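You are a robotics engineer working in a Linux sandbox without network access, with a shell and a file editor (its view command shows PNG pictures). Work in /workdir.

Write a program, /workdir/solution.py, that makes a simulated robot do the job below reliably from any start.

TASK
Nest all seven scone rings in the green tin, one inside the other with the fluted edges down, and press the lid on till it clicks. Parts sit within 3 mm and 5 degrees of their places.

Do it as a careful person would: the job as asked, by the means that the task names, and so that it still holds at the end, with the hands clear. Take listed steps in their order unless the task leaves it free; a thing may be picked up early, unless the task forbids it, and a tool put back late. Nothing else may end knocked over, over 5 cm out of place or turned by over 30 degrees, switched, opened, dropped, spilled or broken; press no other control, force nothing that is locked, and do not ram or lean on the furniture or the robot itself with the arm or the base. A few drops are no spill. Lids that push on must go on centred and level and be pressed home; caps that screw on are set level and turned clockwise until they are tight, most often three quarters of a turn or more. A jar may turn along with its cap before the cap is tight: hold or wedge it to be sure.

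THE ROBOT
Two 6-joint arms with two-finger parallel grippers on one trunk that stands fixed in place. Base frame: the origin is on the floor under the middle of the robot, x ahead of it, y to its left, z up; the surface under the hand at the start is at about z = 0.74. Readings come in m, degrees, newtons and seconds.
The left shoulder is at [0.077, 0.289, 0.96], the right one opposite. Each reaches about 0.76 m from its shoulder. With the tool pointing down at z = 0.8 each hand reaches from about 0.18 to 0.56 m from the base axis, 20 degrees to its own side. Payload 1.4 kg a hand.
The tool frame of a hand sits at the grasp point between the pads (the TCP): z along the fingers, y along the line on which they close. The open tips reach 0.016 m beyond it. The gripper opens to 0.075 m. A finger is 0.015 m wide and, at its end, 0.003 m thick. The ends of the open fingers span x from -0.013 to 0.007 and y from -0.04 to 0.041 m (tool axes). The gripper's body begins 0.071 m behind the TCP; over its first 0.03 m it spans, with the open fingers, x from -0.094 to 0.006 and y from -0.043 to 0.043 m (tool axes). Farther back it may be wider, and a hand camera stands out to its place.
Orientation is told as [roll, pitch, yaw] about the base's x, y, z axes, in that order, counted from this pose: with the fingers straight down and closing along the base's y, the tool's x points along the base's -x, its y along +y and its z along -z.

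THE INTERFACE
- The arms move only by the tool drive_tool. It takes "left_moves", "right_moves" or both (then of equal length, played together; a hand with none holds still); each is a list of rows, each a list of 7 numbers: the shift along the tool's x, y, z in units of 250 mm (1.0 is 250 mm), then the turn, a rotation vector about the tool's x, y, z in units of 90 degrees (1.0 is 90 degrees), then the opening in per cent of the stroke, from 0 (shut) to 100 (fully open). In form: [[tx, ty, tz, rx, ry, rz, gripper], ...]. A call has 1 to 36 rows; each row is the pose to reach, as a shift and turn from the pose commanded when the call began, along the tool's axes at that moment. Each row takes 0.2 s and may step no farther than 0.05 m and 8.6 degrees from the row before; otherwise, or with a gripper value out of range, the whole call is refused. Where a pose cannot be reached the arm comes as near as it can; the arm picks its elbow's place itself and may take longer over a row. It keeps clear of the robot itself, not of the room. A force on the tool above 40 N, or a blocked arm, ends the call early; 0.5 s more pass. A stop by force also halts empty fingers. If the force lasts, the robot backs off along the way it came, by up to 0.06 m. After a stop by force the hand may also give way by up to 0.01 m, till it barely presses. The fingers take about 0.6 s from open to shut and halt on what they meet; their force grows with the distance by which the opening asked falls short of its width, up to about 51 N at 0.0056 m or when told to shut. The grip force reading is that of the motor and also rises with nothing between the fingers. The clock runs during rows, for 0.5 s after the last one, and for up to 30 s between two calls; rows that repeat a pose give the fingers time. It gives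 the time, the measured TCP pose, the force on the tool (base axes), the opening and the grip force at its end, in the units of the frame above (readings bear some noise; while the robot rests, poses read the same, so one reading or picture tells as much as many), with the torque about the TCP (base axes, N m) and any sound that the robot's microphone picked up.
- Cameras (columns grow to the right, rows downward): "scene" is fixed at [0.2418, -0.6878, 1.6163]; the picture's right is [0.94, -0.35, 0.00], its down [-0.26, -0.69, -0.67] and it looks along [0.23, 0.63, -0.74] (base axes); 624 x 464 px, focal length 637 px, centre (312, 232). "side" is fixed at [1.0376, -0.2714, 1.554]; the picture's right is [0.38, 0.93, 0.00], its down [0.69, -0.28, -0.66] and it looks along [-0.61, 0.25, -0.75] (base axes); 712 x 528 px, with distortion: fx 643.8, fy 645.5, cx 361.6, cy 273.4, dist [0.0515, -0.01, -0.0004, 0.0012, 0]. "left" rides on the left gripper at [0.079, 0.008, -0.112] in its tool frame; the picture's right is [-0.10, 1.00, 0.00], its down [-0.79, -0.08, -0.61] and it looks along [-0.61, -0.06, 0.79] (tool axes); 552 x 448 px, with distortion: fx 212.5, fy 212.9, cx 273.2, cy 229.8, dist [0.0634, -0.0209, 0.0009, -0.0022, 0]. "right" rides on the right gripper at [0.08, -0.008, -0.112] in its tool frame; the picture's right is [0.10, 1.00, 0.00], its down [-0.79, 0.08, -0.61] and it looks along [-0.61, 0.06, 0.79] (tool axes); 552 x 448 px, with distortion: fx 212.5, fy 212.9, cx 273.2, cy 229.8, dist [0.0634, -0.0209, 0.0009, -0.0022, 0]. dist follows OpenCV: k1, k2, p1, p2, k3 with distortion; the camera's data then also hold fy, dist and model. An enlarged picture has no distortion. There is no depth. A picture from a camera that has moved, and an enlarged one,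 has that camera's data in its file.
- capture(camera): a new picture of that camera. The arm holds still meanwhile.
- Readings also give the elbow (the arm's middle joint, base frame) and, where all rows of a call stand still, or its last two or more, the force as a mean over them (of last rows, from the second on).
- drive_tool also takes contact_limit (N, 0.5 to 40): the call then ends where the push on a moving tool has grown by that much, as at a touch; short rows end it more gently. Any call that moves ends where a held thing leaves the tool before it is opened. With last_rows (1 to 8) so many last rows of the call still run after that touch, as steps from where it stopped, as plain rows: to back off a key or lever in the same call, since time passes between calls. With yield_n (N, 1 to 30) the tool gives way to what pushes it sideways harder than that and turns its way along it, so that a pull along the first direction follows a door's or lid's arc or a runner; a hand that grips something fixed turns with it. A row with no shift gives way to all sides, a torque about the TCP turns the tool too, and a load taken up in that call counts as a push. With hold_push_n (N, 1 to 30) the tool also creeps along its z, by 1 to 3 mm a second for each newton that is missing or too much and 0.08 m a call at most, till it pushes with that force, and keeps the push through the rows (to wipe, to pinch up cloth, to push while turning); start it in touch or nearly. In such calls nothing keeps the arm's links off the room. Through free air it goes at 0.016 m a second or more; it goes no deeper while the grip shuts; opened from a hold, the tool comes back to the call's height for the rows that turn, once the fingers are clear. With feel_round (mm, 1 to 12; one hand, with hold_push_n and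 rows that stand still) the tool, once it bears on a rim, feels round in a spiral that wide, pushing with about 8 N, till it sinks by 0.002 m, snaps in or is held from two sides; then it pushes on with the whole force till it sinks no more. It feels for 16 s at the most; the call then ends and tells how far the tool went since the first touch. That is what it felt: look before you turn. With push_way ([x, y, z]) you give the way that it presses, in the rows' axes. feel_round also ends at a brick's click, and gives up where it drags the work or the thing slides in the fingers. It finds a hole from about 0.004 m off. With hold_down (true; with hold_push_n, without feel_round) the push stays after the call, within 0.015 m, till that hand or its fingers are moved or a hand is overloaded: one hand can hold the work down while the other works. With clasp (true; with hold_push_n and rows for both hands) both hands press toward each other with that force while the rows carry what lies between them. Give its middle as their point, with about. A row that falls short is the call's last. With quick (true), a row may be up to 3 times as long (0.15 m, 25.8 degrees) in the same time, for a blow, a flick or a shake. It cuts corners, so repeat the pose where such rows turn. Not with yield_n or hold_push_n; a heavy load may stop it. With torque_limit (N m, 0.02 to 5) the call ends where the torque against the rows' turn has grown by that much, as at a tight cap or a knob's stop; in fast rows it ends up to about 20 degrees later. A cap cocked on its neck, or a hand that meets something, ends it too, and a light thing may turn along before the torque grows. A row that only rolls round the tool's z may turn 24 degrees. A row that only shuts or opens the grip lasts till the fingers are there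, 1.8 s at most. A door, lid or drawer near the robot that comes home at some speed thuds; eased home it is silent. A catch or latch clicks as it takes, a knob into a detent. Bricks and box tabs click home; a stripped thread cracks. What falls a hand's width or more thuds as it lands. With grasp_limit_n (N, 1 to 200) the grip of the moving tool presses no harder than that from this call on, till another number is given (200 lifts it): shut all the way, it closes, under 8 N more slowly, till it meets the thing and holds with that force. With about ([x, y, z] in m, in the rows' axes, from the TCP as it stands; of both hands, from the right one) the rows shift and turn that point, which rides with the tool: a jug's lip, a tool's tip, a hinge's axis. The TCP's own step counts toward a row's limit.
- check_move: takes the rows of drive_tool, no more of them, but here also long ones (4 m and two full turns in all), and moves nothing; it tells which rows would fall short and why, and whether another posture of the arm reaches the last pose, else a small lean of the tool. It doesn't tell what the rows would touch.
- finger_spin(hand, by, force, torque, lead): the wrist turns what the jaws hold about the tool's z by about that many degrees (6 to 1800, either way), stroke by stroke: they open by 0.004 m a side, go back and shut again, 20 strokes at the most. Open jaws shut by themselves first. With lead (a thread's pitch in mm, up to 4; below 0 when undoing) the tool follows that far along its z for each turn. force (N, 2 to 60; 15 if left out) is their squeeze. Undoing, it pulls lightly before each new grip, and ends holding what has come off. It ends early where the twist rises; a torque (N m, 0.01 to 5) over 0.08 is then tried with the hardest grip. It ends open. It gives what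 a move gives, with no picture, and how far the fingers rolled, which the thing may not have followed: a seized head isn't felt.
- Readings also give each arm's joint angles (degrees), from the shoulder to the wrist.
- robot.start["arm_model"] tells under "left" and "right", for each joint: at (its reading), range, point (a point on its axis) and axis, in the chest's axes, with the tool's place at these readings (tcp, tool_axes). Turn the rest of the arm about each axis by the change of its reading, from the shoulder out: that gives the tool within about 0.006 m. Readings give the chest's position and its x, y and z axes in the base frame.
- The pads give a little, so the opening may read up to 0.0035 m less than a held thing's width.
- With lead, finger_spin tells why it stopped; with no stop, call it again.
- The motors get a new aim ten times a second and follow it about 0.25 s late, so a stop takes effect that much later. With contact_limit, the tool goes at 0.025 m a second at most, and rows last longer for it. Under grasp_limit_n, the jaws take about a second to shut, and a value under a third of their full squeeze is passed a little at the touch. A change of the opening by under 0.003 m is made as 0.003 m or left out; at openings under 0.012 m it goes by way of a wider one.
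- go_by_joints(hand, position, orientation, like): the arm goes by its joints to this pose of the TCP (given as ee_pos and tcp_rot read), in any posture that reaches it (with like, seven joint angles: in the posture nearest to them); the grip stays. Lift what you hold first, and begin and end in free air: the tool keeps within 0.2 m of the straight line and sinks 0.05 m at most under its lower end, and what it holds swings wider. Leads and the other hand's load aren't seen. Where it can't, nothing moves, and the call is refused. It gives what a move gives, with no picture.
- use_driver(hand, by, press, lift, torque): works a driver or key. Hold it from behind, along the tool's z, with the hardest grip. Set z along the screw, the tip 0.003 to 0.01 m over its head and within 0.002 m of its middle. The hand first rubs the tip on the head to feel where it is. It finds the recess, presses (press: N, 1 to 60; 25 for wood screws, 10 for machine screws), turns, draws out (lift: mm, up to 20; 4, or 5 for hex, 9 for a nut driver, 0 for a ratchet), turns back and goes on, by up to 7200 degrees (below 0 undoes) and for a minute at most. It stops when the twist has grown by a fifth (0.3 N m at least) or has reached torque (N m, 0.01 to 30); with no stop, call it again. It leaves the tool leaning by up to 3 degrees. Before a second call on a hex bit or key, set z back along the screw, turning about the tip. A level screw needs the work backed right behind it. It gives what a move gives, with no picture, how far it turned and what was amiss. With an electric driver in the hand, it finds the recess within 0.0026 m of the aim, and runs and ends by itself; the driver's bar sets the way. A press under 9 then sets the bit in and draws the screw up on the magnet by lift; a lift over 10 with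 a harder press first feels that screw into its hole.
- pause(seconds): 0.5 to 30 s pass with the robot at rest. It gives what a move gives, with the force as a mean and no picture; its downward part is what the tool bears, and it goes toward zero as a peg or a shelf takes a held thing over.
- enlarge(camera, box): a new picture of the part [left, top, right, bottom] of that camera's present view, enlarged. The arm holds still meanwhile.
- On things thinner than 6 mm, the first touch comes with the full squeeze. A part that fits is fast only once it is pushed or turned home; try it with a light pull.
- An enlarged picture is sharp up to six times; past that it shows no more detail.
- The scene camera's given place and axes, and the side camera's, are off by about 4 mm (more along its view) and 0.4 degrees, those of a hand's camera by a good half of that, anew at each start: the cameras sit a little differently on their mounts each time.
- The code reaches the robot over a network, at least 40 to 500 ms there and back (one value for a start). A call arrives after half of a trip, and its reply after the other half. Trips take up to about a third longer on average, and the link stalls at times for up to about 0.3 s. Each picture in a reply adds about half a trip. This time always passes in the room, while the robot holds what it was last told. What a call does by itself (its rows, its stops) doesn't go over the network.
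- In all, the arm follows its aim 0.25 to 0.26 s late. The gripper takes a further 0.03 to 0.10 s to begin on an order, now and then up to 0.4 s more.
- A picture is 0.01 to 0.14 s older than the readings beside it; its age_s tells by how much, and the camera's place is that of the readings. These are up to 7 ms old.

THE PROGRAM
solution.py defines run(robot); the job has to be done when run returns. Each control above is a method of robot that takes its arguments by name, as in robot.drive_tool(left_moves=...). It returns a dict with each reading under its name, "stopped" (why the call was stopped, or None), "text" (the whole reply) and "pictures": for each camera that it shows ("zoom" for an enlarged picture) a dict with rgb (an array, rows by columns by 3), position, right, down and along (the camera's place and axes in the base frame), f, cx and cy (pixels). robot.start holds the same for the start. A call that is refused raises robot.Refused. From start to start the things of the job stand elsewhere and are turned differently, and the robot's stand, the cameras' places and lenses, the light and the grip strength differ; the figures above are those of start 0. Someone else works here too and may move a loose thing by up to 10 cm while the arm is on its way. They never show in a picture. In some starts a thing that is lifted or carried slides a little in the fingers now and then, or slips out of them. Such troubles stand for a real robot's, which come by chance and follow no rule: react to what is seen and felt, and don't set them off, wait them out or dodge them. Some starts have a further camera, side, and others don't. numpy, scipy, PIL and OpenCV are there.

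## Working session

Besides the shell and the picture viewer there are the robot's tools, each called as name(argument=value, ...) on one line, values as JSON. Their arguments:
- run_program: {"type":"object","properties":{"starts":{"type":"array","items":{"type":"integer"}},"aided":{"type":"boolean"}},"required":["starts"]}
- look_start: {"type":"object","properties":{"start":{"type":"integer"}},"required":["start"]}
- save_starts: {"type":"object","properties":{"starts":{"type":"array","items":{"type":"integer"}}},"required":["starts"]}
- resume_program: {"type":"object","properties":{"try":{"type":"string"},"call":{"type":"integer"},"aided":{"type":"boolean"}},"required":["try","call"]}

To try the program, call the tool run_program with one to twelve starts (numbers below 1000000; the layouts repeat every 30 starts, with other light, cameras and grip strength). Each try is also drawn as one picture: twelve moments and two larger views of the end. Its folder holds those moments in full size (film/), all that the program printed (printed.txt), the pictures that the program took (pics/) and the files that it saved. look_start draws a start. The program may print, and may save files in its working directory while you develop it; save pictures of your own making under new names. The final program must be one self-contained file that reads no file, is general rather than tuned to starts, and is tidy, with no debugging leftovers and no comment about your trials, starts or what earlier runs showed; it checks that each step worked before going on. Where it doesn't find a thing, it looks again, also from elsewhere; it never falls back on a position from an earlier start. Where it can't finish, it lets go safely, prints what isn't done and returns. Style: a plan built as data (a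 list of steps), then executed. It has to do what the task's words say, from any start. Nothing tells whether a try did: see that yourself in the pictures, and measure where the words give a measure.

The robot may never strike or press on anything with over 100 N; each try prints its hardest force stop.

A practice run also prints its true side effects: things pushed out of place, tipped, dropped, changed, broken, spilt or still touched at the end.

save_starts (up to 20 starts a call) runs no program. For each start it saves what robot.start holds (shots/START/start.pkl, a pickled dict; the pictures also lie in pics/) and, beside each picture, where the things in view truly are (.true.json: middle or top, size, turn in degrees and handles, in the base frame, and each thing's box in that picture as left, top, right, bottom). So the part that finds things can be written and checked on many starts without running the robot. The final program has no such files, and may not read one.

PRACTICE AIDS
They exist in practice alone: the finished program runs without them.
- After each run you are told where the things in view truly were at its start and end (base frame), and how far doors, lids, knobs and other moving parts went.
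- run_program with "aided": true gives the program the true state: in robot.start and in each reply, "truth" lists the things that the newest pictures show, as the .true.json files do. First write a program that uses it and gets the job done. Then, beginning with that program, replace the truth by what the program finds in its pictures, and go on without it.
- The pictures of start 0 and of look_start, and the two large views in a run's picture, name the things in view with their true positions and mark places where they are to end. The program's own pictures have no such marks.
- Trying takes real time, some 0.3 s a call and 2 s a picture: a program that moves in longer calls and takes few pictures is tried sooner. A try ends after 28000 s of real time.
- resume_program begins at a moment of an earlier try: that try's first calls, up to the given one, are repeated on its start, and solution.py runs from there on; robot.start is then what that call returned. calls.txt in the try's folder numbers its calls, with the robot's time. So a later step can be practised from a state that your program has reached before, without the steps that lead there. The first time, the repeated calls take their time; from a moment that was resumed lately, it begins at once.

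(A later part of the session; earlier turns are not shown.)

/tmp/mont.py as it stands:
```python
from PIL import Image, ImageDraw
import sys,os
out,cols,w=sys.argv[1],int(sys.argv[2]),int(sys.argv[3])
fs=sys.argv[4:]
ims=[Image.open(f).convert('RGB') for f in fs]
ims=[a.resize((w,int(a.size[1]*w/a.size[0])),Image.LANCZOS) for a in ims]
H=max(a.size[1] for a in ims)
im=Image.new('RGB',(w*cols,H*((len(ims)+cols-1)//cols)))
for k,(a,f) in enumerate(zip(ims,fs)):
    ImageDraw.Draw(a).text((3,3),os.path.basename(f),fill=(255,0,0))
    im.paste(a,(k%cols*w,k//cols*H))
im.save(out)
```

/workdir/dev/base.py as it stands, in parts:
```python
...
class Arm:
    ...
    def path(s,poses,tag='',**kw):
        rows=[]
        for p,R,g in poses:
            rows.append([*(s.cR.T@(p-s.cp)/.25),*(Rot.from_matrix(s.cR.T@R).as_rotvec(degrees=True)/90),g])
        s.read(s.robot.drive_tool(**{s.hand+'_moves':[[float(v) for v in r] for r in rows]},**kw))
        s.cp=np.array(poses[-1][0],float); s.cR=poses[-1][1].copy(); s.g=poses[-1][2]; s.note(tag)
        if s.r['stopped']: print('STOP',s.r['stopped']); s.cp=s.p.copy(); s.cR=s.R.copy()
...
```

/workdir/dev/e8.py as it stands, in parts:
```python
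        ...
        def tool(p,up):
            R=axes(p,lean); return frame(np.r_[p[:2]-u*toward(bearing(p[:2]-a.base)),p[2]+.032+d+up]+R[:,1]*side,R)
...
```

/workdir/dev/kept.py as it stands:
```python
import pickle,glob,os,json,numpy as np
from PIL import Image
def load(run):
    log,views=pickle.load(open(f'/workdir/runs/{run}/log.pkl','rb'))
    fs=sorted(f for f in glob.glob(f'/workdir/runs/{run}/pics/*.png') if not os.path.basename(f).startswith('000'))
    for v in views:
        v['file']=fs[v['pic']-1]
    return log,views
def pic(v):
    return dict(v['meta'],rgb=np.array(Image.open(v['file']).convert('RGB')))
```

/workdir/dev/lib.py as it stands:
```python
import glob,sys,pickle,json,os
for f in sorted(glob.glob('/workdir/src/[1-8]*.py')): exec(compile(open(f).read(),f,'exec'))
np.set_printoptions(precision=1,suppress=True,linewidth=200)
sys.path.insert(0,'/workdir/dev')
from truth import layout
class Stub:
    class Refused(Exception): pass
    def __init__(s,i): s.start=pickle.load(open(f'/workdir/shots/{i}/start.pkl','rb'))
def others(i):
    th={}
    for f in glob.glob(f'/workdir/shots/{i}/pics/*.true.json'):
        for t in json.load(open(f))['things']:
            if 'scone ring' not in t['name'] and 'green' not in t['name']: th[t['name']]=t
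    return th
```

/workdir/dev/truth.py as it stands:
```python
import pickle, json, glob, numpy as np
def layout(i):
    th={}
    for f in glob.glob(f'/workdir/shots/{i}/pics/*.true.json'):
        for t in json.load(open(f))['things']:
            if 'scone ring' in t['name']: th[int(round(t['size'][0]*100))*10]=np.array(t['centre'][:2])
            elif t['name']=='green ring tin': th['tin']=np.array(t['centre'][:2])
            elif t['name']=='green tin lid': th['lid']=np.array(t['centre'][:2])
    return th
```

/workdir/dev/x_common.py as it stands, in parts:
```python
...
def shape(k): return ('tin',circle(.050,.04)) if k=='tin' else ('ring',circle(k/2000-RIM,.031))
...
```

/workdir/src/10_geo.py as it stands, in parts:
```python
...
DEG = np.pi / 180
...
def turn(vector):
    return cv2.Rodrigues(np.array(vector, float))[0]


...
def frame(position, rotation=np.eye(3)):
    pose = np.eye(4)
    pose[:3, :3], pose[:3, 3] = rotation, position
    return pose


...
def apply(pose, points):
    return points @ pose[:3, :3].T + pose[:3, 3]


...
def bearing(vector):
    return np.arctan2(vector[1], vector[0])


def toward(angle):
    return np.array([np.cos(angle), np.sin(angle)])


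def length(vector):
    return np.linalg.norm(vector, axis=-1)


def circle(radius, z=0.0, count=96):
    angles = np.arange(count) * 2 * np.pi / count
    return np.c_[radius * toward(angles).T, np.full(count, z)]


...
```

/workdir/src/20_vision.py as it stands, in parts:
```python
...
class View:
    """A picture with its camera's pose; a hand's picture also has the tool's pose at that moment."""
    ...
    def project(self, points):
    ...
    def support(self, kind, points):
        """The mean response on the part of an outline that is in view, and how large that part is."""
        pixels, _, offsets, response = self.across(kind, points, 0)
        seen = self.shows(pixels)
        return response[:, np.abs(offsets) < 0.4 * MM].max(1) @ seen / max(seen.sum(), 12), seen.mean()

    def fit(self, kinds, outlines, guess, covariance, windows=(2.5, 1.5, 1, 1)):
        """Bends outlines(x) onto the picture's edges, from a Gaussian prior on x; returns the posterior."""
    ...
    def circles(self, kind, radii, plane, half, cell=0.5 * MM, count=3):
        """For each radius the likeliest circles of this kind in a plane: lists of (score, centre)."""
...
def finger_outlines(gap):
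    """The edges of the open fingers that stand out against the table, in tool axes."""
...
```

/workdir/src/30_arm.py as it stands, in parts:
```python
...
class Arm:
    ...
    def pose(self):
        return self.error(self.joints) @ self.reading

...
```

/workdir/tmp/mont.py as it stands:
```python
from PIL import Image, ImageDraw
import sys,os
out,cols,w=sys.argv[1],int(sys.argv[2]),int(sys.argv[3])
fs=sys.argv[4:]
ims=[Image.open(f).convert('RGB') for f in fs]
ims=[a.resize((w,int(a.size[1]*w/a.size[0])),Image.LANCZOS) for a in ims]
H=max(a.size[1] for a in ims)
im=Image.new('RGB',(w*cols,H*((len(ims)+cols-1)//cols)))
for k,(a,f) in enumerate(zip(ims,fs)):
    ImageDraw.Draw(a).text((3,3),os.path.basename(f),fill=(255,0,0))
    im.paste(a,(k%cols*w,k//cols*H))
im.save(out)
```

run_program(starts=[30,31,33,34,36,38,40,42,45,49], aided=true)

```text
start 30: the program ran to its end; ended at 32 s after 48 calls; force stops 0; side effects: none; picture: runs/016_start30/film.png
truly, at the start (base frame, m): green ring tin middle [0.57, -0.084, 0.76], turned 64.0 degrees; fluted scone ring middle [0.469, 0.092, 0.756], turned -120.0 degrees; fluted scone ring middle [0.453, -0.088, 0.756], turned 61.0 degrees; fluted scone ring middle [0.545, -0.24, 0.756], turned -2.0 degrees; fluted scone ring middle [0.556, 0.062, 0.756], turned 126.0 degrees; fluted scone ring middle [0.435, -0.206, 0.756], turned 17.0 degrees; fluted scone ring middle [0.341, -0.055, 0.756], turned 58.0 degrees; fluted scone ring middle [0.489, -0.33, 0.756], turned -93.0 degrees; green tin lid middle [0.576, 0.2, 0.757], turned -4.0 degrees
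truly, at the end (base frame, m): green ring tin middle [0.57, -0.084, 0.76], turned 64.0 degrees; fluted scone ring middle [0.469, 0.092, 0.756], turned -120.0 degrees; fluted scone ring middle [0.453, -0.088, 0.756], turned 61.0 degrees; fluted scone ring middle [0.545, -0.24, 0.756], turned -2.0 degrees; fluted scone ring middle [0.556, 0.062, 0.756], turned 126.0 degrees; fluted scone ring middle [0.435, -0.206, 0.756], turned 17.0 degrees; fluted scone ring middle [0.341, -0.055, 0.756], turned 58.0 degrees; fluted scone ring middle [0.489, -0.33, 0.756], turned -93.0 degrees; green tin lid middle [0.576, 0.2, 0.757], turned -4.0 degrees; spare oven door middle [0.497, -0.623, 0.78], turned -90.0 degrees; black pivot nut middle [0.421, -0.732, 0.797], turned -90.0 degrees; brass keeper nut middle [0.389, -0.782, 0.8], turned -90.0 degrees

start 31: the program ran to its end; ended at 32 s after 48 calls; force stops 0; side effects: none; picture: runs/016_start31/film.png
truly, at the start (base frame, m): green ring tin middle [0.539, -0.062, 0.76], turned 87.0 degrees; fluted scone ring middle [0.65, 0.04, 0.756], turned 180.0 degrees; fluted scone ring middle [0.438, -0.012, 0.756], turned -142.0 degrees; fluted scone ring middle [0.434, -0.134, 0.756], turned -96.0 degrees; fluted scone ring middle [0.376, 0.145, 0.756], turned -150.0 degrees; fluted scone ring middle [0.331, -0.256, 0.756], turned 57.0 degrees; fluted scone ring middle [0.52, 0.1, 0.756], turned -75.0 degrees; fluted scone ring middle [0.549, -0.254, 0.756], turned -122.0 degrees; green tin lid middle [0.584, 0.239, 0.757], turned -170.0 degrees; spare oven door middle [0.497, -0.623, 0.78], turned -90.0 degrees; black pivot nut middle [0.421, -0.732, 0.797], turned -90.0 degrees; brass keeper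 nut middle [0.389, -0.782, 0.8], turned -90.0 degrees; latch keeper middle [0.421, -0.782, 0.784], turned -90.0 degrees; brass keeper nut middle [0.453, -0.782, 0.8], turned -90.0 degrees; new latch middle [0.421, -0.787, 0.799], turned -90.0 degrees
truly, at the end (base frame, m): green ring tin middle [0.539, -0.062, 0.76], turned 87.0 degrees; fluted scone ring middle [0.65, 0.04, 0.756], turned 180.0 degrees; fluted scone ring middle [0.438, -0.012, 0.756], turned -142.0 degrees; fluted scone ring middle [0.434, -0.134, 0.756], turned -96.0 degrees; fluted scone ring middle [0.376, 0.145, 0.756], turned -150.0 degrees; fluted scone ring middle [0.331, -0.256, 0.756], turned 57.0 degrees; fluted scone ring middle [0.52, 0.1, 0.756], turned -75.0 degrees; fluted scone ring middle [0.549, -0.254, 0.756], turned -122.0 degrees; green tin lid middle [0.584, 0.239, 0.757], turned -170.0 degrees; spare oven door middle [0.497, -0.623, 0.78], turned -90.0 degrees; black pivot nut middle [0.421, -0.732, 0.797], turned -90.0 degrees

start 33: the program ran to its end; ended at 33 s after 48 calls; force stops 0; side effects: none; picture: runs/016_start33/film.png
truly, at the start (base frame, m): green ring tin middle [0.463, -0.109, 0.76], turned -158.0 degrees; fluted scone ring middle [0.344, -0.244, 0.756], turned 14.0 degrees; fluted scone ring middle [0.383, 0.044, 0.756], turned -3.0 degrees; fluted scone ring middle [0.244, -0.193, 0.756], turned -87.0 degrees; fluted scone ring middle [0.3, 0.042, 0.756], turned 40.0 degrees; fluted scone ring middle [0.596, -0.168, 0.756], turned 139.0 degrees; fluted scone ring middle [0.575, 0.15, 0.756], turned -73.0 degrees; fluted scone ring middle [0.527, -0.301, 0.756], turned -89.0 degrees; green tin lid middle [0.577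, 0.311, 0.757], turned -161.0 degrees
truly, at the end (base frame, m): green ring tin middle [0.463, -0.109, 0.76], turned -158.0 degrees; fluted scone ring middle [0.344, -0.244, 0.756], turned 14.0 degrees; fluted scone ring middle [0.383, 0.044, 0.756], turned -3.0 degrees; fluted scone ring middle [0.244, -0.193, 0.756], turned -87.0 degrees; fluted scone ring middle [0.3, 0.042, 0.756], turned 40.0 degrees; fluted scone ring middle [0.596, -0.168, 0.756], turned 139.0 degrees; fluted scone ring middle [0.575, 0.15, 0.756], turned -73.0 degrees; fluted scone ring middle [0.527, -0.301, 0.756], turned -89.0 degrees; green tin lid middle [0.577, 0.311, 0.757], turned -161.0 degrees; black pivot nut middle [0.421, -0.682, 0.797], turned -90.0 degrees; spare oven door middle [0.497, -0.573, 0.78], turned -90.0 degrees; brass keeper nut middle [0.389, -0.732, 0.8], turned -90.0 degrees; latch keeper middle [0.421, -0.732, 0.784], turned -90.0 degrees; brass keeper nut middle [0.453, -0.732, 0.8], turned -90.0 degrees; new latch middle [0.421, -0.737, 0.799], turned -90.0 degrees

start 34: the program ran to its end; ended at 57 s after 48 calls; force stops 0; side effects: none; picture: runs/016_start34/film.png
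truly, at the start (base frame, m): green ring tin middle [0.73, 0.188, 0.76], turned -153.0 degrees; fluted scone ring middle [0.318, 0.161, 0.756], turned 145.0 degrees; fluted scone ring middle [0.505, 0.45, 0.756], turned 55.0 degrees; fluted scone ring middle [0.564, 0.232, 0.756], turned 49.0 degrees; fluted scone ring middle [0.231, 0.33, 0.756], turned 50.0 degrees; fluted scone ring middle [0.381, 0.278, 0.756], turned 132.0 degrees; fluted scone ring middle [0.388, 0.463, 0.756], turned -151.0 degrees; fluted scone ring middle [0.553, 0.056, 0.756], turned -114.0 degrees; green tin lid middle [0.294, 0.557, 0.757], turned -148.0 degrees; leaflet middle [0.684, 0.495, 0.873], turned -45.0 degrees
truly, at the end (base frame, m): green ring tin middle [0.73, 0.188, 0.76], turned -153.0 degrees; fluted scone ring middle [0.318, 0.161, 0.756], turned 145.0 degrees; fluted scone ring middle [0.505, 0.45, 0.756], turned 55.0 degrees; fluted scone ring middle [0.564, 0.232, 0.756], turned 49.0 degrees; fluted scone ring middle [0.231, 0.33, 0.756], turned 50.0 degrees; fluted scone ring middle [0.381, 0.278, 0.756], turned 132.0 degrees; fluted scone ring middle [0.388, 0.463, 0.756], turned -151.0 degrees; fluted scone ring middle [0.553, 0.056, 0.756], turned -114.0 degrees; green tin lid middle [0.294, 0.557, 0.757], turned -148.0 degrees
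the left arm did not get where it was sent: out of reach ['left hand out of reach, approached as far as the arm can: row 5 (row 5: the arm would meet the other arm; short by 0.006 m and 1.0 degrees)']

start 36: the program ran to its end; ended at 44 s after 48 calls; force stops 0; side effects: none; picture: runs/016_start36/film.png
truly, at the start (base frame, m): green ring tin middle [0.298, 0.147, 0.76], turned -92.0 degrees; fluted scone ring middle [0.422, 0.209, 0.756], turned -135.0 degrees; fluted scone ring middle [0.298, 0.467, 0.756], turned 118.0 degrees; fluted scone ring middle [0.482, 0.096, 0.756], turned 40.0 degrees; fluted scone ring middle [0.537, 0.247, 0.756], turned -148.0 degrees; fluted scone ring middle [0.433, 0.337, 0.756], turned 133.0 degrees; fluted scone ring middle [0.468, 0.457, 0.756], turned -35.0 degrees; fluted scone ring middle [0.685, 0.2, 0.756], turned -47.0 degrees; green tin lid middle [0.295, 0.627, 0.757], turned 130.0 degrees
truly, at the end (base frame, m): green ring tin middle [0.298, 0.147, 0.76], turned -92.0 degrees; fluted scone ring middle [0.422, 0.209, 0.756], turned -135.0 degrees; fluted scone ring middle [0.298, 0.467, 0.756], turned 118.0 degrees; fluted scone ring middle [0.482, 0.096, 0.756], turned 40.0 degrees; fluted scone ring middle [0.537, 0.247, 0.756], turned -148.0 degrees; fluted scone ring middle [0.433, 0.337, 0.756], turned 133.0 degrees; fluted scone ring middle [0.468, 0.457, 0.756], turned -35.0 degrees; fluted scone ring middle [0.685, 0.2, 0.756], turned -47.0 degrees; green tin lid middle [0.295, 0.627, 0.757], turned 130.0 degrees
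the left arm did not get where it was sent: out of reach ['left hand out of reach, approached as far as the arm can: row 6 (row 6: the arm would meet the other arm; short by 0.015 m and 2.0 degrees)']

start 38: the program ran to its end; ended at 35 s after 48 calls; force stops 0; side effects: none; picture: runs/016_start38/film.png
truly, at the start (base frame, m): green ring tin middle [0.592, 0.326, 0.76], turned -145.0 degrees; fluted scone ring middle [0.387, 0.265, 0.756], turned -157.0 degrees; fluted scone ring middle [0.469, 0.463, 0.756], turned 75.0 degrees; fluted scone ring middle [0.538, 0.12, 0.756], turned 99.0 degrees; fluted scone ring middle [0.274, 0.268, 0.756], turned -150.0 degrees; fluted scone ring middle [0.621, 0.196, 0.756], turned 50.0 degrees; fluted scone ring middle [0.396, 0.582, 0.756], turned 155.0 degrees; fluted scone ring middle [0.752, 0.112, 0.756], turned 45.0 degrees; green tin lid middle [0.292, 0.468, 0.757], turned 161.0 degrees
truly, at the end (base frame, m): green ring tin middle [0.592, 0.326, 0.76], turned -145.0 degrees; fluted scone ring middle [0.387, 0.265, 0.756], turned -157.0 degrees; fluted scone ring middle [0.469, 0.463, 0.756], turned 75.0 degrees; fluted scone ring middle [0.538, 0.12, 0.756], turned 99.0 degrees; fluted scone ring middle [0.274, 0.268, 0.756], turned -150.0 degrees; fluted scone ring middle [0.621, 0.196, 0.756], turned 50.0 degrees; fluted scone ring middle [0.396, 0.582, 0.756], turned 155.0 degrees; fluted scone ring middle [0.752, 0.112, 0.756], turned 45.0 degrees; green tin lid middle [0.292, 0.468, 0.757], turned 161.0 degrees

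start 40: the program ran to its end; ended at 34 s after 48 calls; force stops 0; side effects: none; picture: runs/016_start40/film.png
truly, at the start (base frame, m): green ring tin middle [0.48, -0.116, 0.76], turned -50.0 degrees; fluted scone ring middle [0.46, 0.148, 0.756], turned 120.0 degrees; fluted scone ring middle [0.309, -0.079, 0.756], turned 54.0 degrees; fluted scone ring middle [0.609, -0.194, 0.756], turned -133.0 degrees; fluted scone ring middle [0.611, -0.064, 0.756], turned -75.0 degrees; fluted scone ring middle [0.413, -0.325, 0.756], turned -119.0 degrees; fluted scone ring middle [0.487, 0.049, 0.756], turned -70.0 degrees; fluted scone ring middle [0.607, -0.334, 0.756], turned -132.0 degrees; green tin lid middle [0.571, 0.292, 0.757], turned 109.0 degrees; black pivot nut middle [0.421, -0.732, 0.797], turned -90.0 degrees; spare oven door middle [0.497, -0.623, 0.78], turned -90.0 degrees; brass keeper nut middle [0.389, -0.782, 0.8], turned -90.0 degrees; latch keeper middle [0.421, -0.782, 0.784], turned -90.0 degrees; brass keeper nut middle [0.453, -0.782, 0.8], turned -90.0 degrees; new latch middle [0.421, -0.788, 0.799], turned -90.0 degrees
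truly, at the end (base frame, m): green ring tin middle [0.48, -0.116, 0.76], turned -50.0 degrees; fluted scone ring middle [0.46, 0.148, 0.756], turned 120.0 degrees; fluted scone ring middle [0.309, -0.079, 0.756], turned 54.0 degrees; fluted scone ring middle [0.609, -0.194, 0.756], turned -133.0 degrees; fluted scone ring middle [0.611, -0.064, 0.756], turned -75.0 degrees; fluted scone ring middle [0.413, -0.325, 0.756], turned -119.0 degrees; fluted scone ring middle [0.487, 0.049, 0.756], turned -70.0 degrees; fluted scone ring middle [0.607, -0.334, 0.756], turned -132.0 degrees; green tin lid middle [0.571, 0.292, 0.757], turned 109.0 degrees; spare oven door middle [0.497, -0.623, 0.78], turned -90.0 degrees

start 42: the program ran to its end; ended at 34 s after 48 calls; force stops 0; side effects: none; picture: runs/016_start42/film.png
truly, at the start (base frame, m): green ring tin middle [0.432, 0.346, 0.76], turned 36.0 degrees; fluted scone ring middle [0.489, 0.055, 0.756], turned -13.0 degrees; fluted scone ring middle [0.203, 0.425, 0.756], turned 168.0 degrees; fluted scone ring middle [0.576, 0.045, 0.756], turned 70.0 degrees; fluted scone ring middle [0.239, 0.239, 0.756], turned -166.0 degrees; fluted scone ring middle [0.486, 0.219, 0.756], turned -28.0 degrees; fluted scone ring middle [0.342, 0.168, 0.756], turned -146.0 degrees; fluted scone ring middle [0.664, 0.153, 0.756], turned -167.0 degrees; green tin lid middle [0.316, 0.49, 0.757], turned -107.0 degrees; leaflet middle [0.63, 0.452, 0.873], turned -43.0 degrees
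truly, at the end (base frame, m): green ring tin middle [0.432, 0.346, 0.76], turned 36.0 degrees; fluted scone ring middle [0.489, 0.055, 0.756], turned -13.0 degrees; fluted scone ring middle [0.203, 0.425, 0.756], turned 168.0 degrees; fluted scone ring middle [0.576, 0.045, 0.756], turned 70.0 degrees; fluted scone ring middle [0.239, 0.239, 0.756], turned -166.0 degrees; fluted scone ring middle [0.486, 0.219, 0.756], turned -28.0 degrees; fluted scone ring middle [0.342, 0.168, 0.756], turned -146.0 degrees; fluted scone ring middle [0.664, 0.153, 0.756], turned -167.0 degrees; green tin lid middle [0.316, 0.49, 0.757], turned -107.0 degrees; leaflet middle [0.63, 0.452, 0.873], turned -43.0 degrees

start 45: the program ran to its end; ended at 41 s after 48 calls; force stops 0; side effects: none; picture: runs/016_start45/film.png
truly, at the start (base frame, m): green ring tin middle [0.495, -0.06, 0.76], turned -173.0 degrees; fluted scone ring middle [0.322, -0.025, 0.756], turned -63.0 degrees; fluted scone ring middle [0.517, 0.061, 0.756], turned 11.0 degrees; fluted scone ring middle [0.383, -0.303, 0.756], turned 15.0 degrees; fluted scone ring middle [0.429, 0.167, 0.756], turned -126.0 degrees; fluted scone ring middle [0.602, 0.065, 0.756], turned 160.0 degrees; fluted scone ring middle [0.324, 0.097, 0.756], turned 6.0 degrees; fluted scone ring middle [0.563, -0.195, 0.756], turned -14.0 degrees; green tin lid middle [0.6, 0.216, 0.757], turned -94.0 degrees
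truly, at the end (base frame, m): green ring tin middle [0.495, -0.06, 0.76], turned -173.0 degrees; fluted scone ring middle [0.322, -0.025, 0.756], turned -63.0 degrees; fluted scone ring middle [0.517, 0.061, 0.756], turned 11.0 degrees; fluted scone ring middle [0.383, -0.303, 0.756], turned 15.0 degrees; fluted scone ring middle [0.429, 0.167, 0.756], turned -126.0 degrees; fluted scone ring middle [0.602, 0.065, 0.756], turned 160.0 degrees; fluted scone ring middle [0.324, 0.097, 0.756], turned 6.0 degrees; fluted scone ring middle [0.563, -0.195, 0.756], turned -14.0 degrees; green tin lid middle [0.6, 0.216, 0.757], turned -94.0 degrees; black pivot nut middle [0.421, -0.682, 0.797], turned -90.0 degrees; spare oven door middle [0.497, -0.573, 0.78], turned -90.0 degrees; brass keeper nut middle [0.389, -0.732, 0.8], turned -90.0 degrees; latch keeper middle [0.421, -0.732, 0.784], turned -90.0 degrees; brass keeper nut middle [0.453, -0.732, 0.8], turned -90.0 degrees; new latch middle [0.421, -0.737, 0.799], turned -90.0 degrees

start 49: the program ran to its end; ended at 41 s after 48 calls; force stops 0; side effects: none; picture: runs/016_start49/film.png
truly, at the start (base frame, m): green ring tin middle [0.367, -0.121, 0.76], turned -168.0 degrees; fluted scone ring middle [0.371, 0.012, 0.756], turned 105.0 degrees; fluted scone ring middle [0.479, -0.06, 0.756], turned 4.0 degrees; fluted scone ring middle [0.371, -0.24, 0.756], turned -134.0 degrees; fluted scone ring middle [0.592, 0.047, 0.756], turned -48.0 degrees; fluted scone ring middle [0.575, -0.192, 0.756], turned -156.0 degrees; fluted scone ring middle [0.457, 0.108, 0.756], turned 117.0 degrees; fluted scone ring middle [0.651, -0.347, 0.756], turned 100.0 degrees; green tin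 lid middle [0.61, 0.293, 0.757], turned 95.0 degrees; spare oven door middle [0.497, -0.623, 0.78], turned -90.0 degrees; black pivot nut middle [0.421, -0.732, 0.797], turned -90.0 degrees; brass keeper nut middle [0.389, -0.782, 0.8], turned -90.0 degrees; latch keeper middle [0.421, -0.782, 0.784], turned -90.0 degrees; brass keeper nut middle [0.453, -0.782, 0.8], turned -90.0 degrees; new latch middle [0.421, -0.787, 0.799], turned -90.0 degrees
truly, at the end (base frame, m): green ring tin middle [0.367, -0.121, 0.76], turned -168.0 degrees; fluted scone ring middle [0.371, 0.012, 0.756], turned 105.0 degrees; fluted scone ring middle [0.479, -0.06, 0.756], turned 4.0 degrees; fluted scone ring middle [0.371, -0.24, 0.756], turned -134.0 degrees; fluted scone ring middle [0.592, 0.047, 0.756], turned -48.0 degrees; fluted scone ring middle [0.575, -0.192, 0.756], turned -156.0 degrees; fluted scone ring middle [0.457, 0.108, 0.756], turned 117.0 degrees; fluted scone ring middle [0.651, -0.347, 0.756], turned 100.0 degrees; green tin lid middle [0.61, 0.293, 0.757], turned 95.0 degrees; spare oven door middle [0.497, -0.623, 0.78], turned -90.0 degrees; black pivot nut middle [0.421, -0.732, 0.797], turned -90.0 degrees; brass keeper nut middle [0.389, -0.782, 0.8], turned -90.0 degrees
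```

```bash
cd /workdir
python3 - <<'E'
import sys; sys.path.insert(0,'dev')
from kept import *
log,views=load('016_start30')
for v in views[:4]: print(v['tag'],v.get('box'),v['meta'])
fs=[]
for s in (30,31,33,34,36,38,40,42,45,49):
    log,views=load('016_start%d'%s); fs.append(views[0]['file'])
fs+=[v['file'] for v in views if v['tag']=='close']
os.system('python3 tmp/mont.py tmp/m.png 4 480 '+' '.join(fs))
E
```

```text
whole None {'position': array([ 0.0963, -0.7275,  1.4169]), 'right': array([ 0.8653, -0.5013,  0.    ]), 'down': array([-0.3057, -0.5278, -0.7924]), 'along': array([ 0.3972,  0.6857, -0.61  ]), 'f': 637.4, 'cx': 312.0, 'cy': 232.0, 'age_s': 0.075}
tile [0, 0, 208, 155] {'position': array([ 0.0963, -0.7275,  1.4169]), 'right': array([ 0.8653, -0.5013,  0.    ]), 'down': array([-0.3057, -0.5278, -0.7924]), 'along': array([ 0.3972,  0.6857, -0.61  ]), 'f': 1908.1, 'cx': 934.0, 'cy': 694.5, 'age_s': 0.108}
tile [208, 0, 416, 155] {'position': array([ 0.0963, -0.7275,  1.4169]), 'right': array([ 0.8653, -0.5013,  0.    ]), 'down': array([-0.3057, -0.5278, -0.7924]), 'along': array([ 0.3972,  0.6857, -0.61  ]), 'f': 1908.1, 'cx': 312.0, 'cy': 694.5, 'age_s': 0.064}
tile [416, 0, 624, 155] {'position': array([ 0.0963, -0.7275,  1.4169]), 'right': array([ 0.8653, -0.5013,  0.    ]), 'down': array([-0.3057, -0.5278, -0.7924]), 'along': array([ 0.3972,  0.6857, -0.61  ]), 'f': 1908.1, 'cx': -310.0, 'cy': 694.5, 'age_s': 0.107}
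```

View /workdir/tmp/m.png

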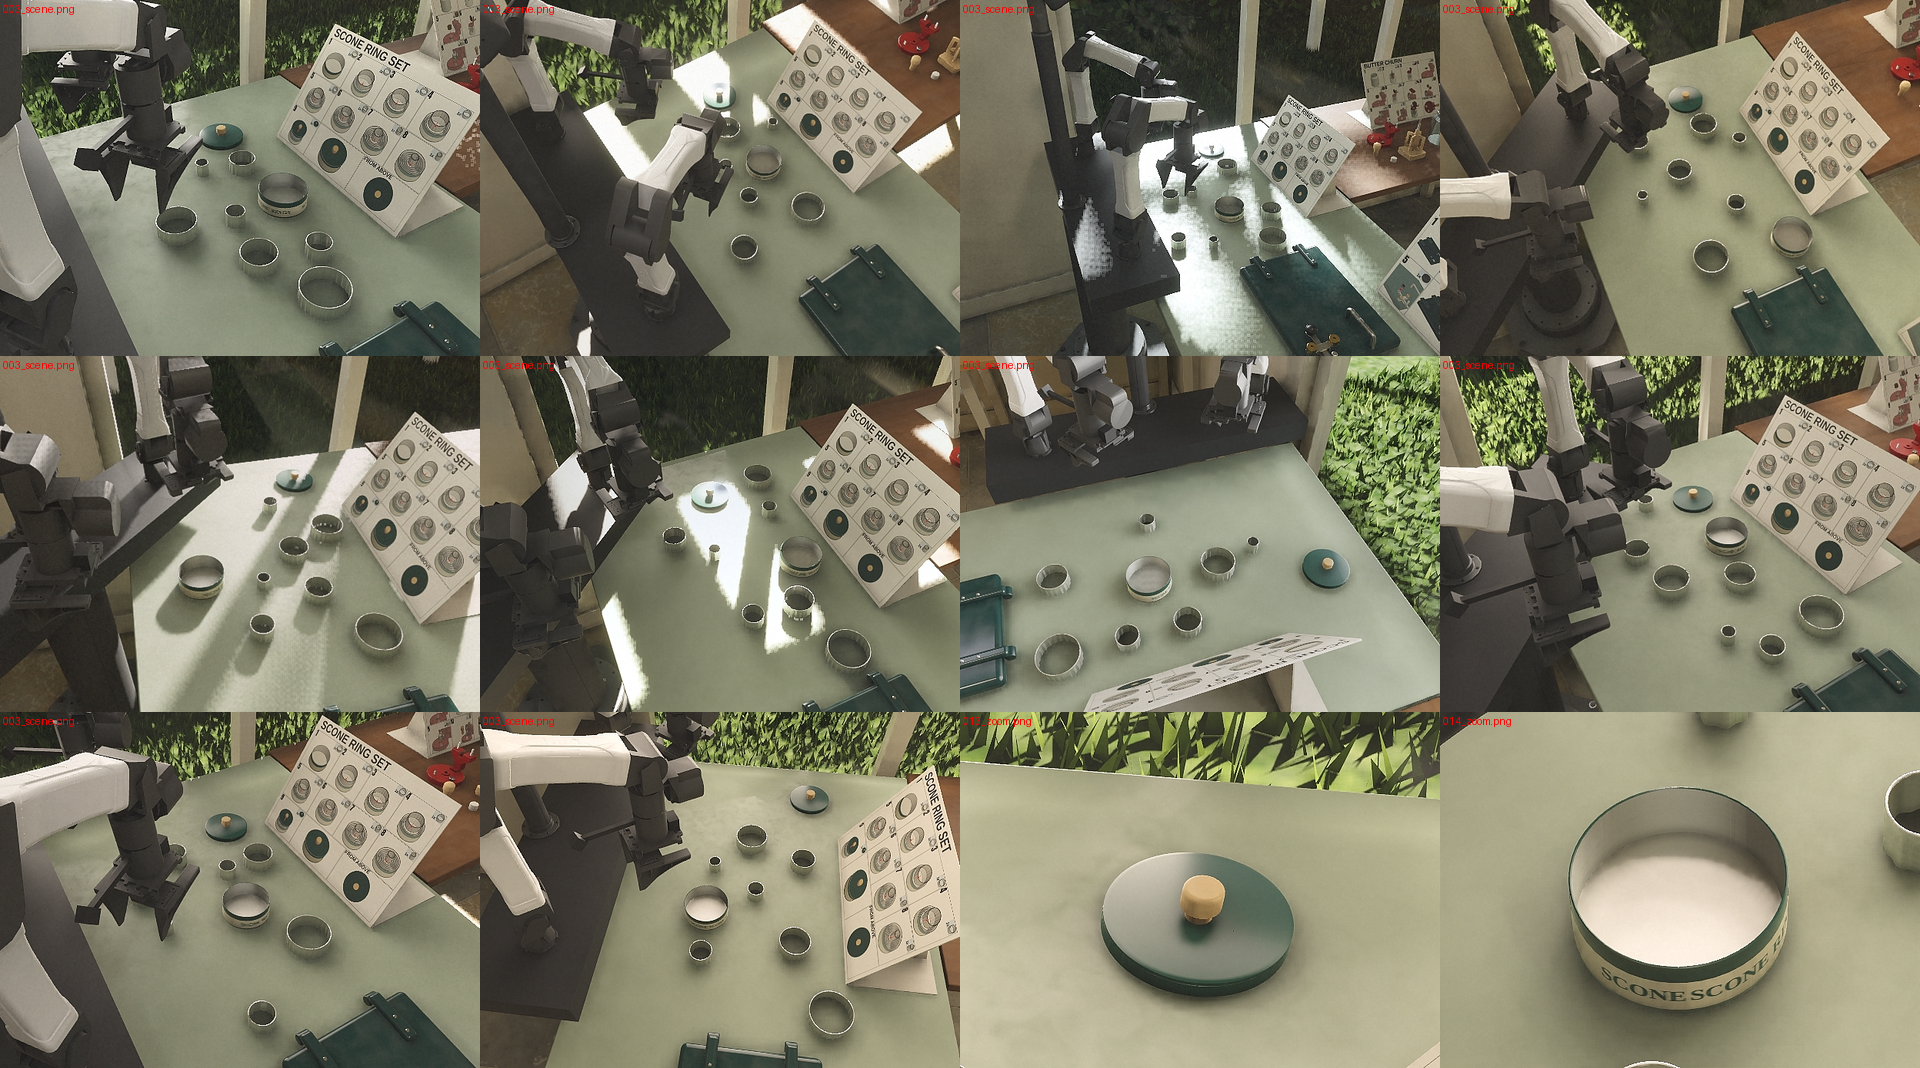

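```bash
cd /workdir; python3 - <<'E'
import sys; sys.path.insert(0,'dev')
from kept import *
fs=[]
for s in (31,33,38,36):
    log,views=load('016_start%d'%s); fs+=[v['file'] for v in views if v.get('k')=='lid']
for s in (31,33,38,36):
    log,views=load('016_start%d'%s); fs+=[v['file'] for v in views if v['tag']=='lid']
os.system('python3 tmp/mont.py tmp/m.png 4 420 '+' '.join(fs))
E
```

```text
(no output)
```

View /workdir/tmp/m.png

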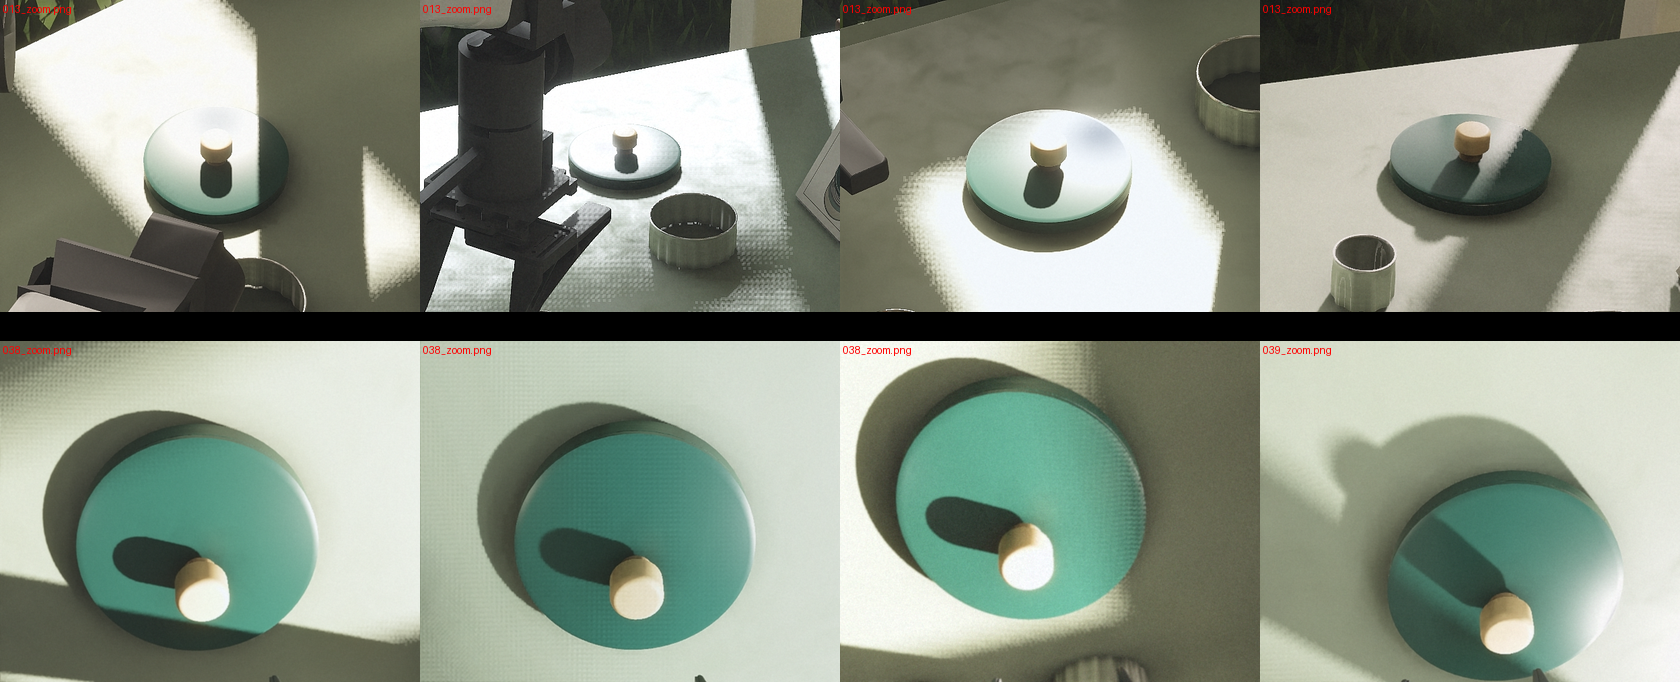

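```bash
cd /workdir; cat > dev/g1.py <<'E'
from lib import *
from kept import *
import time
def mosaic(whole,tiles,n=3):
    P={k:whole[k] for k in('position','right','down','along')}; P.update({k:n*whole[k] for k in('f','cx','cy')})
    P['rgb']=cv2.resize(whole['rgb'],None,fx=n,fy=n)
    for t in tiles:
        s=P['f']/t['f']; M=np.float32([[s,0,P['cx']-s*t['cx']+(s-1)/2],[0,s,P['cy']-s*t['cy']+(s-1)/2]])
        cv2.warpAffine(t['rgb'],M,P['rgb'].shape[1::-1],dst=P['rgb'],borderMode=cv2.BORDER_TRANSPARENT)
    return P
S=(30,31,33,34,36,38,40,42,45,49)
def fixed(s):
    log,views=load('016_start%d'%s); out={}
    for cam in('scene','side'):
        w=[pic(v) for v in views if v['cam']==cam and v['tag']=='whole']
        if w: out[cam]=(w[0],mosaic(w[0],[pic(v) for v in views if v['cam']==cam and v['tag']=='tile']))
    return out,views
if __name__=='__main__':
  for s in S:
    F,views=fixed(s); L=layout(s%30)
    for cam,ps in F.items():
        for p,nm in zip(ps,('whole','mosaic')):
            v=View(p); t=time.time(); ks=list(range(30,100,10))
            c=lambda z: frame([.5,.15,z])
            f=v.circles('ring',[k/2000-.001 for k in ks],c(.771),.55,.001,6)+v.circles('tin',[.0497],c(.78),.55,.001,6)+v.circles('lid',[.0545],c(.751),.55,.001,6)
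            o=''
            for k,cs in zip(ks+['tin','lid'],f):
                good=[a for a,b in cs if length(b[:2]-L[k])<.025]; bad=[a for a,b in cs if length(b[:2]-L[k])>=.025]
                o+=' %2d/%2d%s'%(100*max(good+[0]),100*max(bad+[0]),'!' if max(good+[0])<max(bad+[0]) else ' ')
            print(s,'%5s'%cam,'%6s'%nm,o,round(time.time()-t),flush=True)
E
cd dev; python3 g1.py
```

```text
30 scene  whole  36/24  39/23  44/22  39/23  43/22  41/22  52/20  25/15  23/19  15
30 scene mosaic  40/24  41/26  51/24  47/20  51/19  38/21  60/22  40/20  29/22  9
30  side  whole  30/31! 32/25  29/24  25/29! 31/29  32/25  29/21  21/13  22/20  14
30  side mosaic  44/21  43/20  55/21  43/22  52/19  46/21  58/20  31/17  24/18  8
31 scene  whole  35/27  25/24  38/23   0/29! 45/25  25/24  42/25  20/ 8  20/16  15
31 scene mosaic  54/23  32/22  54/23   0/26! 54/22  34/22  58/22  32/11  20/19  8
31  side  whole  41/22  36/21  36/22  34/21  33/21  37/21  39/21  25/13  25/19  14
31  side mosaic  52/23  44/21  50/20  44/20  44/20  47/21  53/19  33/22  37/22  8
33 scene  whole  32/27  22/24! 37/25  31/23  35/26   0/35! 34/23  18/12  14/21! 15
33 scene mosaic  44/22  22/21  35/25  39/21  35/20  34/18  41/16  27/17  14/17! 9
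33  side  whole  32/18  35/19  29/24  33/21  42/19  41/19  40/20  30/13  41/21  14
33  side mosaic  40/21  43/18  36/26  45/21  42/19  48/19  45/21  46/22  47/25  8
34 scene  whole  38/25  39/22  41/25   0/25! 38/22  39/26  45/23  22/ 9  24/21  14
34 scene mosaic  51/23  48/23  50/22  23/22  50/22  53/26  56/23  38/ 8  22/23! 8
34  side  whole  33/27  41/28  40/20  30/24  38/24  40/21  35/22  26/ 8  29/22  14
34  side mosaic  43/27  51/26  50/21  44/21  48/22  50/22  49/23  46/10  30/33! 8
36 scene  whole  42/21  32/22  43/20  40/19  39/21  38/21  44/19  18/ 8  18/18! 13
36 scene mosaic  48/22  42/24  48/21  48/21  48/20  47/20  51/21  31/17  21/21! 8
36  side  whole  40/22  36/25  39/27  42/23  41/28  42/27  51/22  24/10  32/20  14
36  side mosaic  48/22  38/23  47/27  48/23  51/27  51/27  60/24  44/17  40/25  8
38 scene  whole  35/23  36/23  41/21  34/22  41/21  34/24  47/19  23/15   0/18! 14
38 scene mosaic  40/26  42/22  48/23  45/22  48/22  45/22  56/20  44/17  16/20! 8
38  side  whole  32/25  28/23  35/23  28/28! 36/29  28/25  32/21  17/10   0/17! 13
38  side mosaic  35/22  50/21  49/21  43/24  51/22  55/23  51/19  30/14   0/18! 8
40 scene  whole  36/25  35/23  42/23  45/20  40/22  41/20  44/21  30/ 8  28/20  14
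40 scene mosaic  37/23  39/23  44/24  46/20  39/19  42/20  43/21  44/ 8  27/24  8
40  side  whole  35/23  41/22  39/23  38/26  40/20  35/22  41/21  25/13  22/23! 13
40  side mosaic  39/21  42/21  42/22  42/22  41/19  40/21  47/20  37/11  26/23  8
42 scene  whole  46/22  30/21  46/22  32/21  45/22  42/23  41/20  20/12  19/16  14
42 scene mosaic  54/24  42/25  50/22  44/25  52/19  53/20  42/22  30/16  22/20  8
42  side  whole  38/26   0/22! 38/22  33/22  34/22  35/24  33/23  21/14  26/23  14
42  side mosaic  50/23   0/22! 50/21  49/20  49/19  49/21  51/20  31/16  23/20  7
45 scene  whole   0/23! 40/24  46/25  20/23! 38/20   0/21! 50/20  25/13  23/19  13
45 scene mosaic   0/24! 48/24  52/21  20/21! 47/19   0/20! 54/23  37/17  30/18  7
45  side  whole   0/26! 32/25  39/21   0/22! 31/21   0/22! 34/20  24/13  24/22  12
45  side mosaic  27/21  46/21  52/18  18/20! 48/17   0/20! 49/20  32/17  28/18  7
49 scene  whole  39/24  38/23  43/23  41/22  42/23  37/24  49/26  20/15  22/24! 12
49 scene mosaic  41/22  41/22  52/21  43/21  49/22  44/24  52/25  35/16  24/23  7
49  side  whole  41/40  40/24   0/29! 41/28  37/27  36/32  33/21  11/12! 29/12  13
49  side mosaic  53/41  49/22   0/27! 52/31  49/26  45/28  48/22  22/10  30/19  7
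```

```bash
cd /workdir; python3 - <<'E'
import sys; sys.path.insert(0,'dev')
from kept import *
fs=[]
for s in (31,38):
    log,views=load('016_start%d'%s); fs+=[v['file'] for v in views if v['tag']=='wide']
os.system('python3 tmp/mont.py tmp/m.png 6 320 '+' '.join(fs))
E
```

```text
(no output)
```

View /workdir/tmp/m.png

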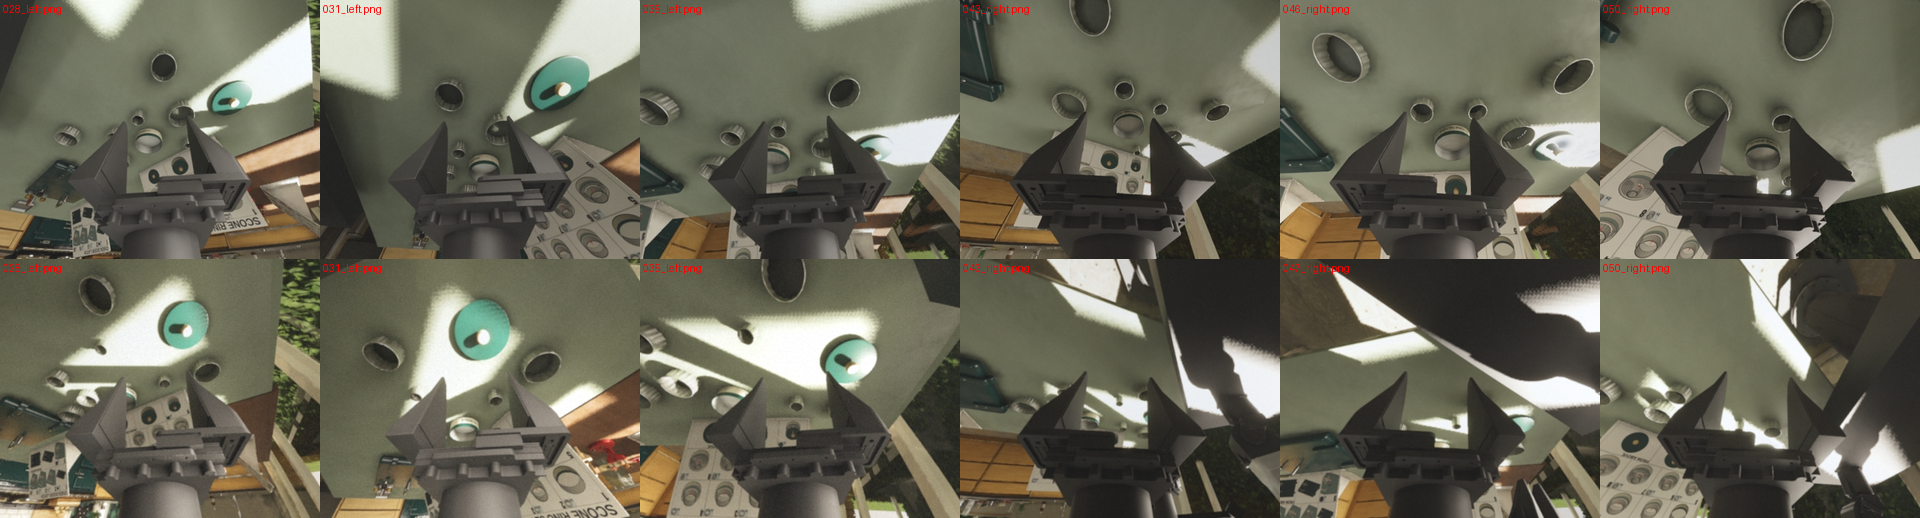

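```bash
cd /workdir; cat > dev/g2.py <<'E'
from lib import *
from kept import *
from g1 import S
for s in S:
    log,views=load('016_start%d'%s)
    for cam in('left','right'):
        o=''
        for v in views:
            if v['tag']!='fingers' or v['cam']!=cam: continue
            view=View(pic(v),v['pose'],v['tool']); O=finger_outlines(v['gap'])
            f=lambda x:[apply(view.tool@frame(-x[:3],turn(x[3:])),o) for o in O]
            x,c=view.fit(['finger']*len(O),f,np.zeros(6),np.diag([.004]*3+[.003]*3)**2,(8,5,3,2,1,.7,.7))
            sup=np.mean([view.support('finger',o)[0] for o in f(x)])
            o+=' %s %.2f'%(np.array2string(x[:3]*1000,formatter={'float':lambda a:'%4.1f'%a}),sup)
        print(s,'%5s'%cam,o)
E
cd dev; python3 g2.py
```

```text
30  left  [-0.7  0.4  0.3] 0.24 [-0.7  0.2 -0.6] 0.23 [-0.5  0.2 -0.4] 0.32
30 right  [ 1.9 -0.0 -1.5] 0.35 [ 1.9 -0.0 -1.4] 0.29 [ 1.9 -0.1 -1.5] 0.33
31  left  [ 4.2  3.6 -1.2] 0.27 [ 4.2  3.6 -1.2] 0.28 [ 4.3  3.6 -1.2] 0.29
31 right  [-3.3 -0.6  3.5] 0.32 [-3.3 -0.6  3.3] 0.30 [-3.3 -0.6  3.3] 0.29
33  left  [ 2.1  0.7 -0.9] 0.21 [ 2.3  0.6 -1.0] 0.18 [ 2.4  0.8 -0.5] 0.30
33 right  [ 0.3  1.6 -4.4] 0.31 [ 0.3  1.5 -4.5] 0.32 [ 0.2  1.6 -4.2] 0.32
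34  left  [ 0.3  0.5 -0.5] 0.27 [ 0.1  0.4 -0.7] 0.21 [ 0.4  0.5 -0.4] 0.31
34 right  [ 0.9  2.8  0.7] 0.37 [ 0.9  2.9  0.8] 0.38 [ 0.8  2.9  0.7] 0.37
36  left  [ 1.9  0.0  0.1] 0.30 [ 1.6 -0.1  0.1] 0.22 [ 1.8  0.0  0.5] 0.29
36 right  [ 0.9 -0.3  1.2] 0.34 [ 1.0 -0.2  1.2] 0.35 [ 1.0 -0.2  1.2] 0.34
38  left  [ 0.6  3.7 -1.6] 0.23 [ 0.3  3.3 -0.4] 0.22 [ 1.0  3.7 -2.3] 0.31
38 right  [ 0.2  0.0 -1.2] 0.31 [ 0.3  0.0 -1.5] 0.33 [ 0.2 -0.0 -1.5] 0.31
40  left  [ 4.5 -1.4 -1.1] 0.25 [ 4.5 -1.5 -1.6] 0.24 [ 4.6 -1.4 -1.4] 0.31
40 right  [ 4.4  2.3 -4.4] 0.35 [ 4.4  2.3 -4.4] 0.34 [ 4.4  2.3 -4.4] 0.36
42  left  [ 2.1 -3.7  0.0] 0.33 [ 2.0 -3.7 -0.0] 0.34 [ 2.1 -3.7  0.0] 0.37
42 right  [ 2.4 -2.4  0.7] 0.39 [ 2.5 -2.4  0.6] 0.38 [ 2.4 -2.4  0.7] 0.38
45  left  [-2.5  0.1  4.5] 0.32 [-2.5  0.1  4.6] 0.32 [-2.5  0.1  4.5] 0.32
45 right  [ 1.0  0.5  2.1] 0.34 [ 1.0  0.5  1.9] 0.35 [ 0.9  0.5  2.0] 0.33
49  left  [-4.5 -4.5  2.9] 0.32 [-4.6 -4.5  3.0] 0.30 [-4.4 -4.5  2.9] 0.34
49 right  [ 1.2 -2.1  2.1] 0.34 [ 1.2 -2.1  2.2] 0.37 [ 1.1 -2.1  2.0] 0.34
```

```bash
cd /workdir; cat > dev/g3.py <<'E'
from lib import *
from kept import *
from g1 import S
np.set_printoptions(precision=2,suppress=True,linewidth=200)
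ims=[]
for s in (30,34,40,45,49):
    log,views=load('016_start%d'%s); L=layout(s%30)
    for k in('lid','tin'):
        v=[v for v in views if v['tag']=='close' and v['k']==k][0]; view=View(pic(v))
        if k=='lid':
            sc,c=view.circles('lid',[.0545],frame([*L[k],.751]),.025)[0][0]
            b=bearing(view.pose[:2,3]-c[:2]); arc=lambda r,z,a0,a1,n=40: np.c_[r*toward(b+np.linspace(a0,a1,n)*DEG).T,np.full(n,z)]
            f=lambda x:[c+np.r_[x[:2],0]+o for o in (arc(.0545+x[2],0,95,265),arc(.0545+x[2],-.010+x[3],-85,85))]
            x,cov=view.fit(['lid','lid'],f,np.zeros(4),np.diag([.003,.003,.001,.002])**2,(2,1.5,1,1))
            print(s,k,x*1000,[view.support('lid',o)[0] for o in f(x)])
            c=c+np.r_[x[:2],0]; O=[c+circle(.0545+x[2]),c+arc(.055,-.0105,-90,90),c+circle(.0105,.0225,40),c+arc(.011,.011,-90,90,20)]
        else:
            sc,c=view.circles('tin',[.0497],frame([*L[k],.78]),.025)[0][0]
            f=lambda x:[c+np.r_[x[:2],0]+circle(.0497+x[2])]
            x,cov=view.fit(['tin'],f,np.zeros(3),np.diag([.003,.003,.001])**2,(2,1.5,1,1)); print(s,k,x*1000)
            b=bearing(view.pose[:2,3]-c[:2]); c=c+np.r_[x[:2],0]; O=[c+circle(.0497)]+[c+arc(.0505,z,-80,80) for z in(-.01,-.035,-.04)]
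        if s in(40,49):
            im=cv2.resize(view.picture['rgb'],None,fx=2.5,fy=2.5,interpolation=cv2.INTER_CUBIC)
            for o in O:
                for u,w in (view.project(o)+.5)*2.5-.5: cv2.circle(im,(round(u),round(w)),1,(255,0,0),-1)
            u,w=((view.project(c)+.5)*2.5).astype(int); ims.append(cv2.getRectSubPix(im,(900,760),(int(u),int(w)+(0 if k=='lid' else 50))))
cv2.imwrite('/workdir/tmp/m.png',np.vstack([np.hstack(ims[:2]),np.hstack(ims[2:])])[...,::-1])
E
cd dev; python3 g3.py
```

```text
30 lid [-0.5  -0.07  0.23 -0.48] [np.float64(0.4240415096282959), np.float64(0.4090723514556885)]
30 tin [ 0.17 -0.12  0.29]
34 lid [ 0.2   0.1  -0.03 -0.95] [np.float64(0.2825830699514317), np.float64(0.42223372459411623)]
34 tin [-0.03  0.15  0.14]
40 lid [ 0.17  1.05  0.24 -0.27] [np.float64(0.35728328227996825), np.float64(0.5205814838409424)]
40 tin [0.04 0.27 0.31]
45 lid [ 0.1  -0.07 -0.25 -0.15] [np.float64(0.4672121524810791), np.float64(0.503557825088501)]
45 tin [ 0.21  0.07 -0.09]
49 lid [ 0.29  0.38 -0.36  0.39] [np.float64(0.34395794868469237), np.float64(0.5194860935211182)]
49 tin [ 0.08  0.1  -0.17]
```

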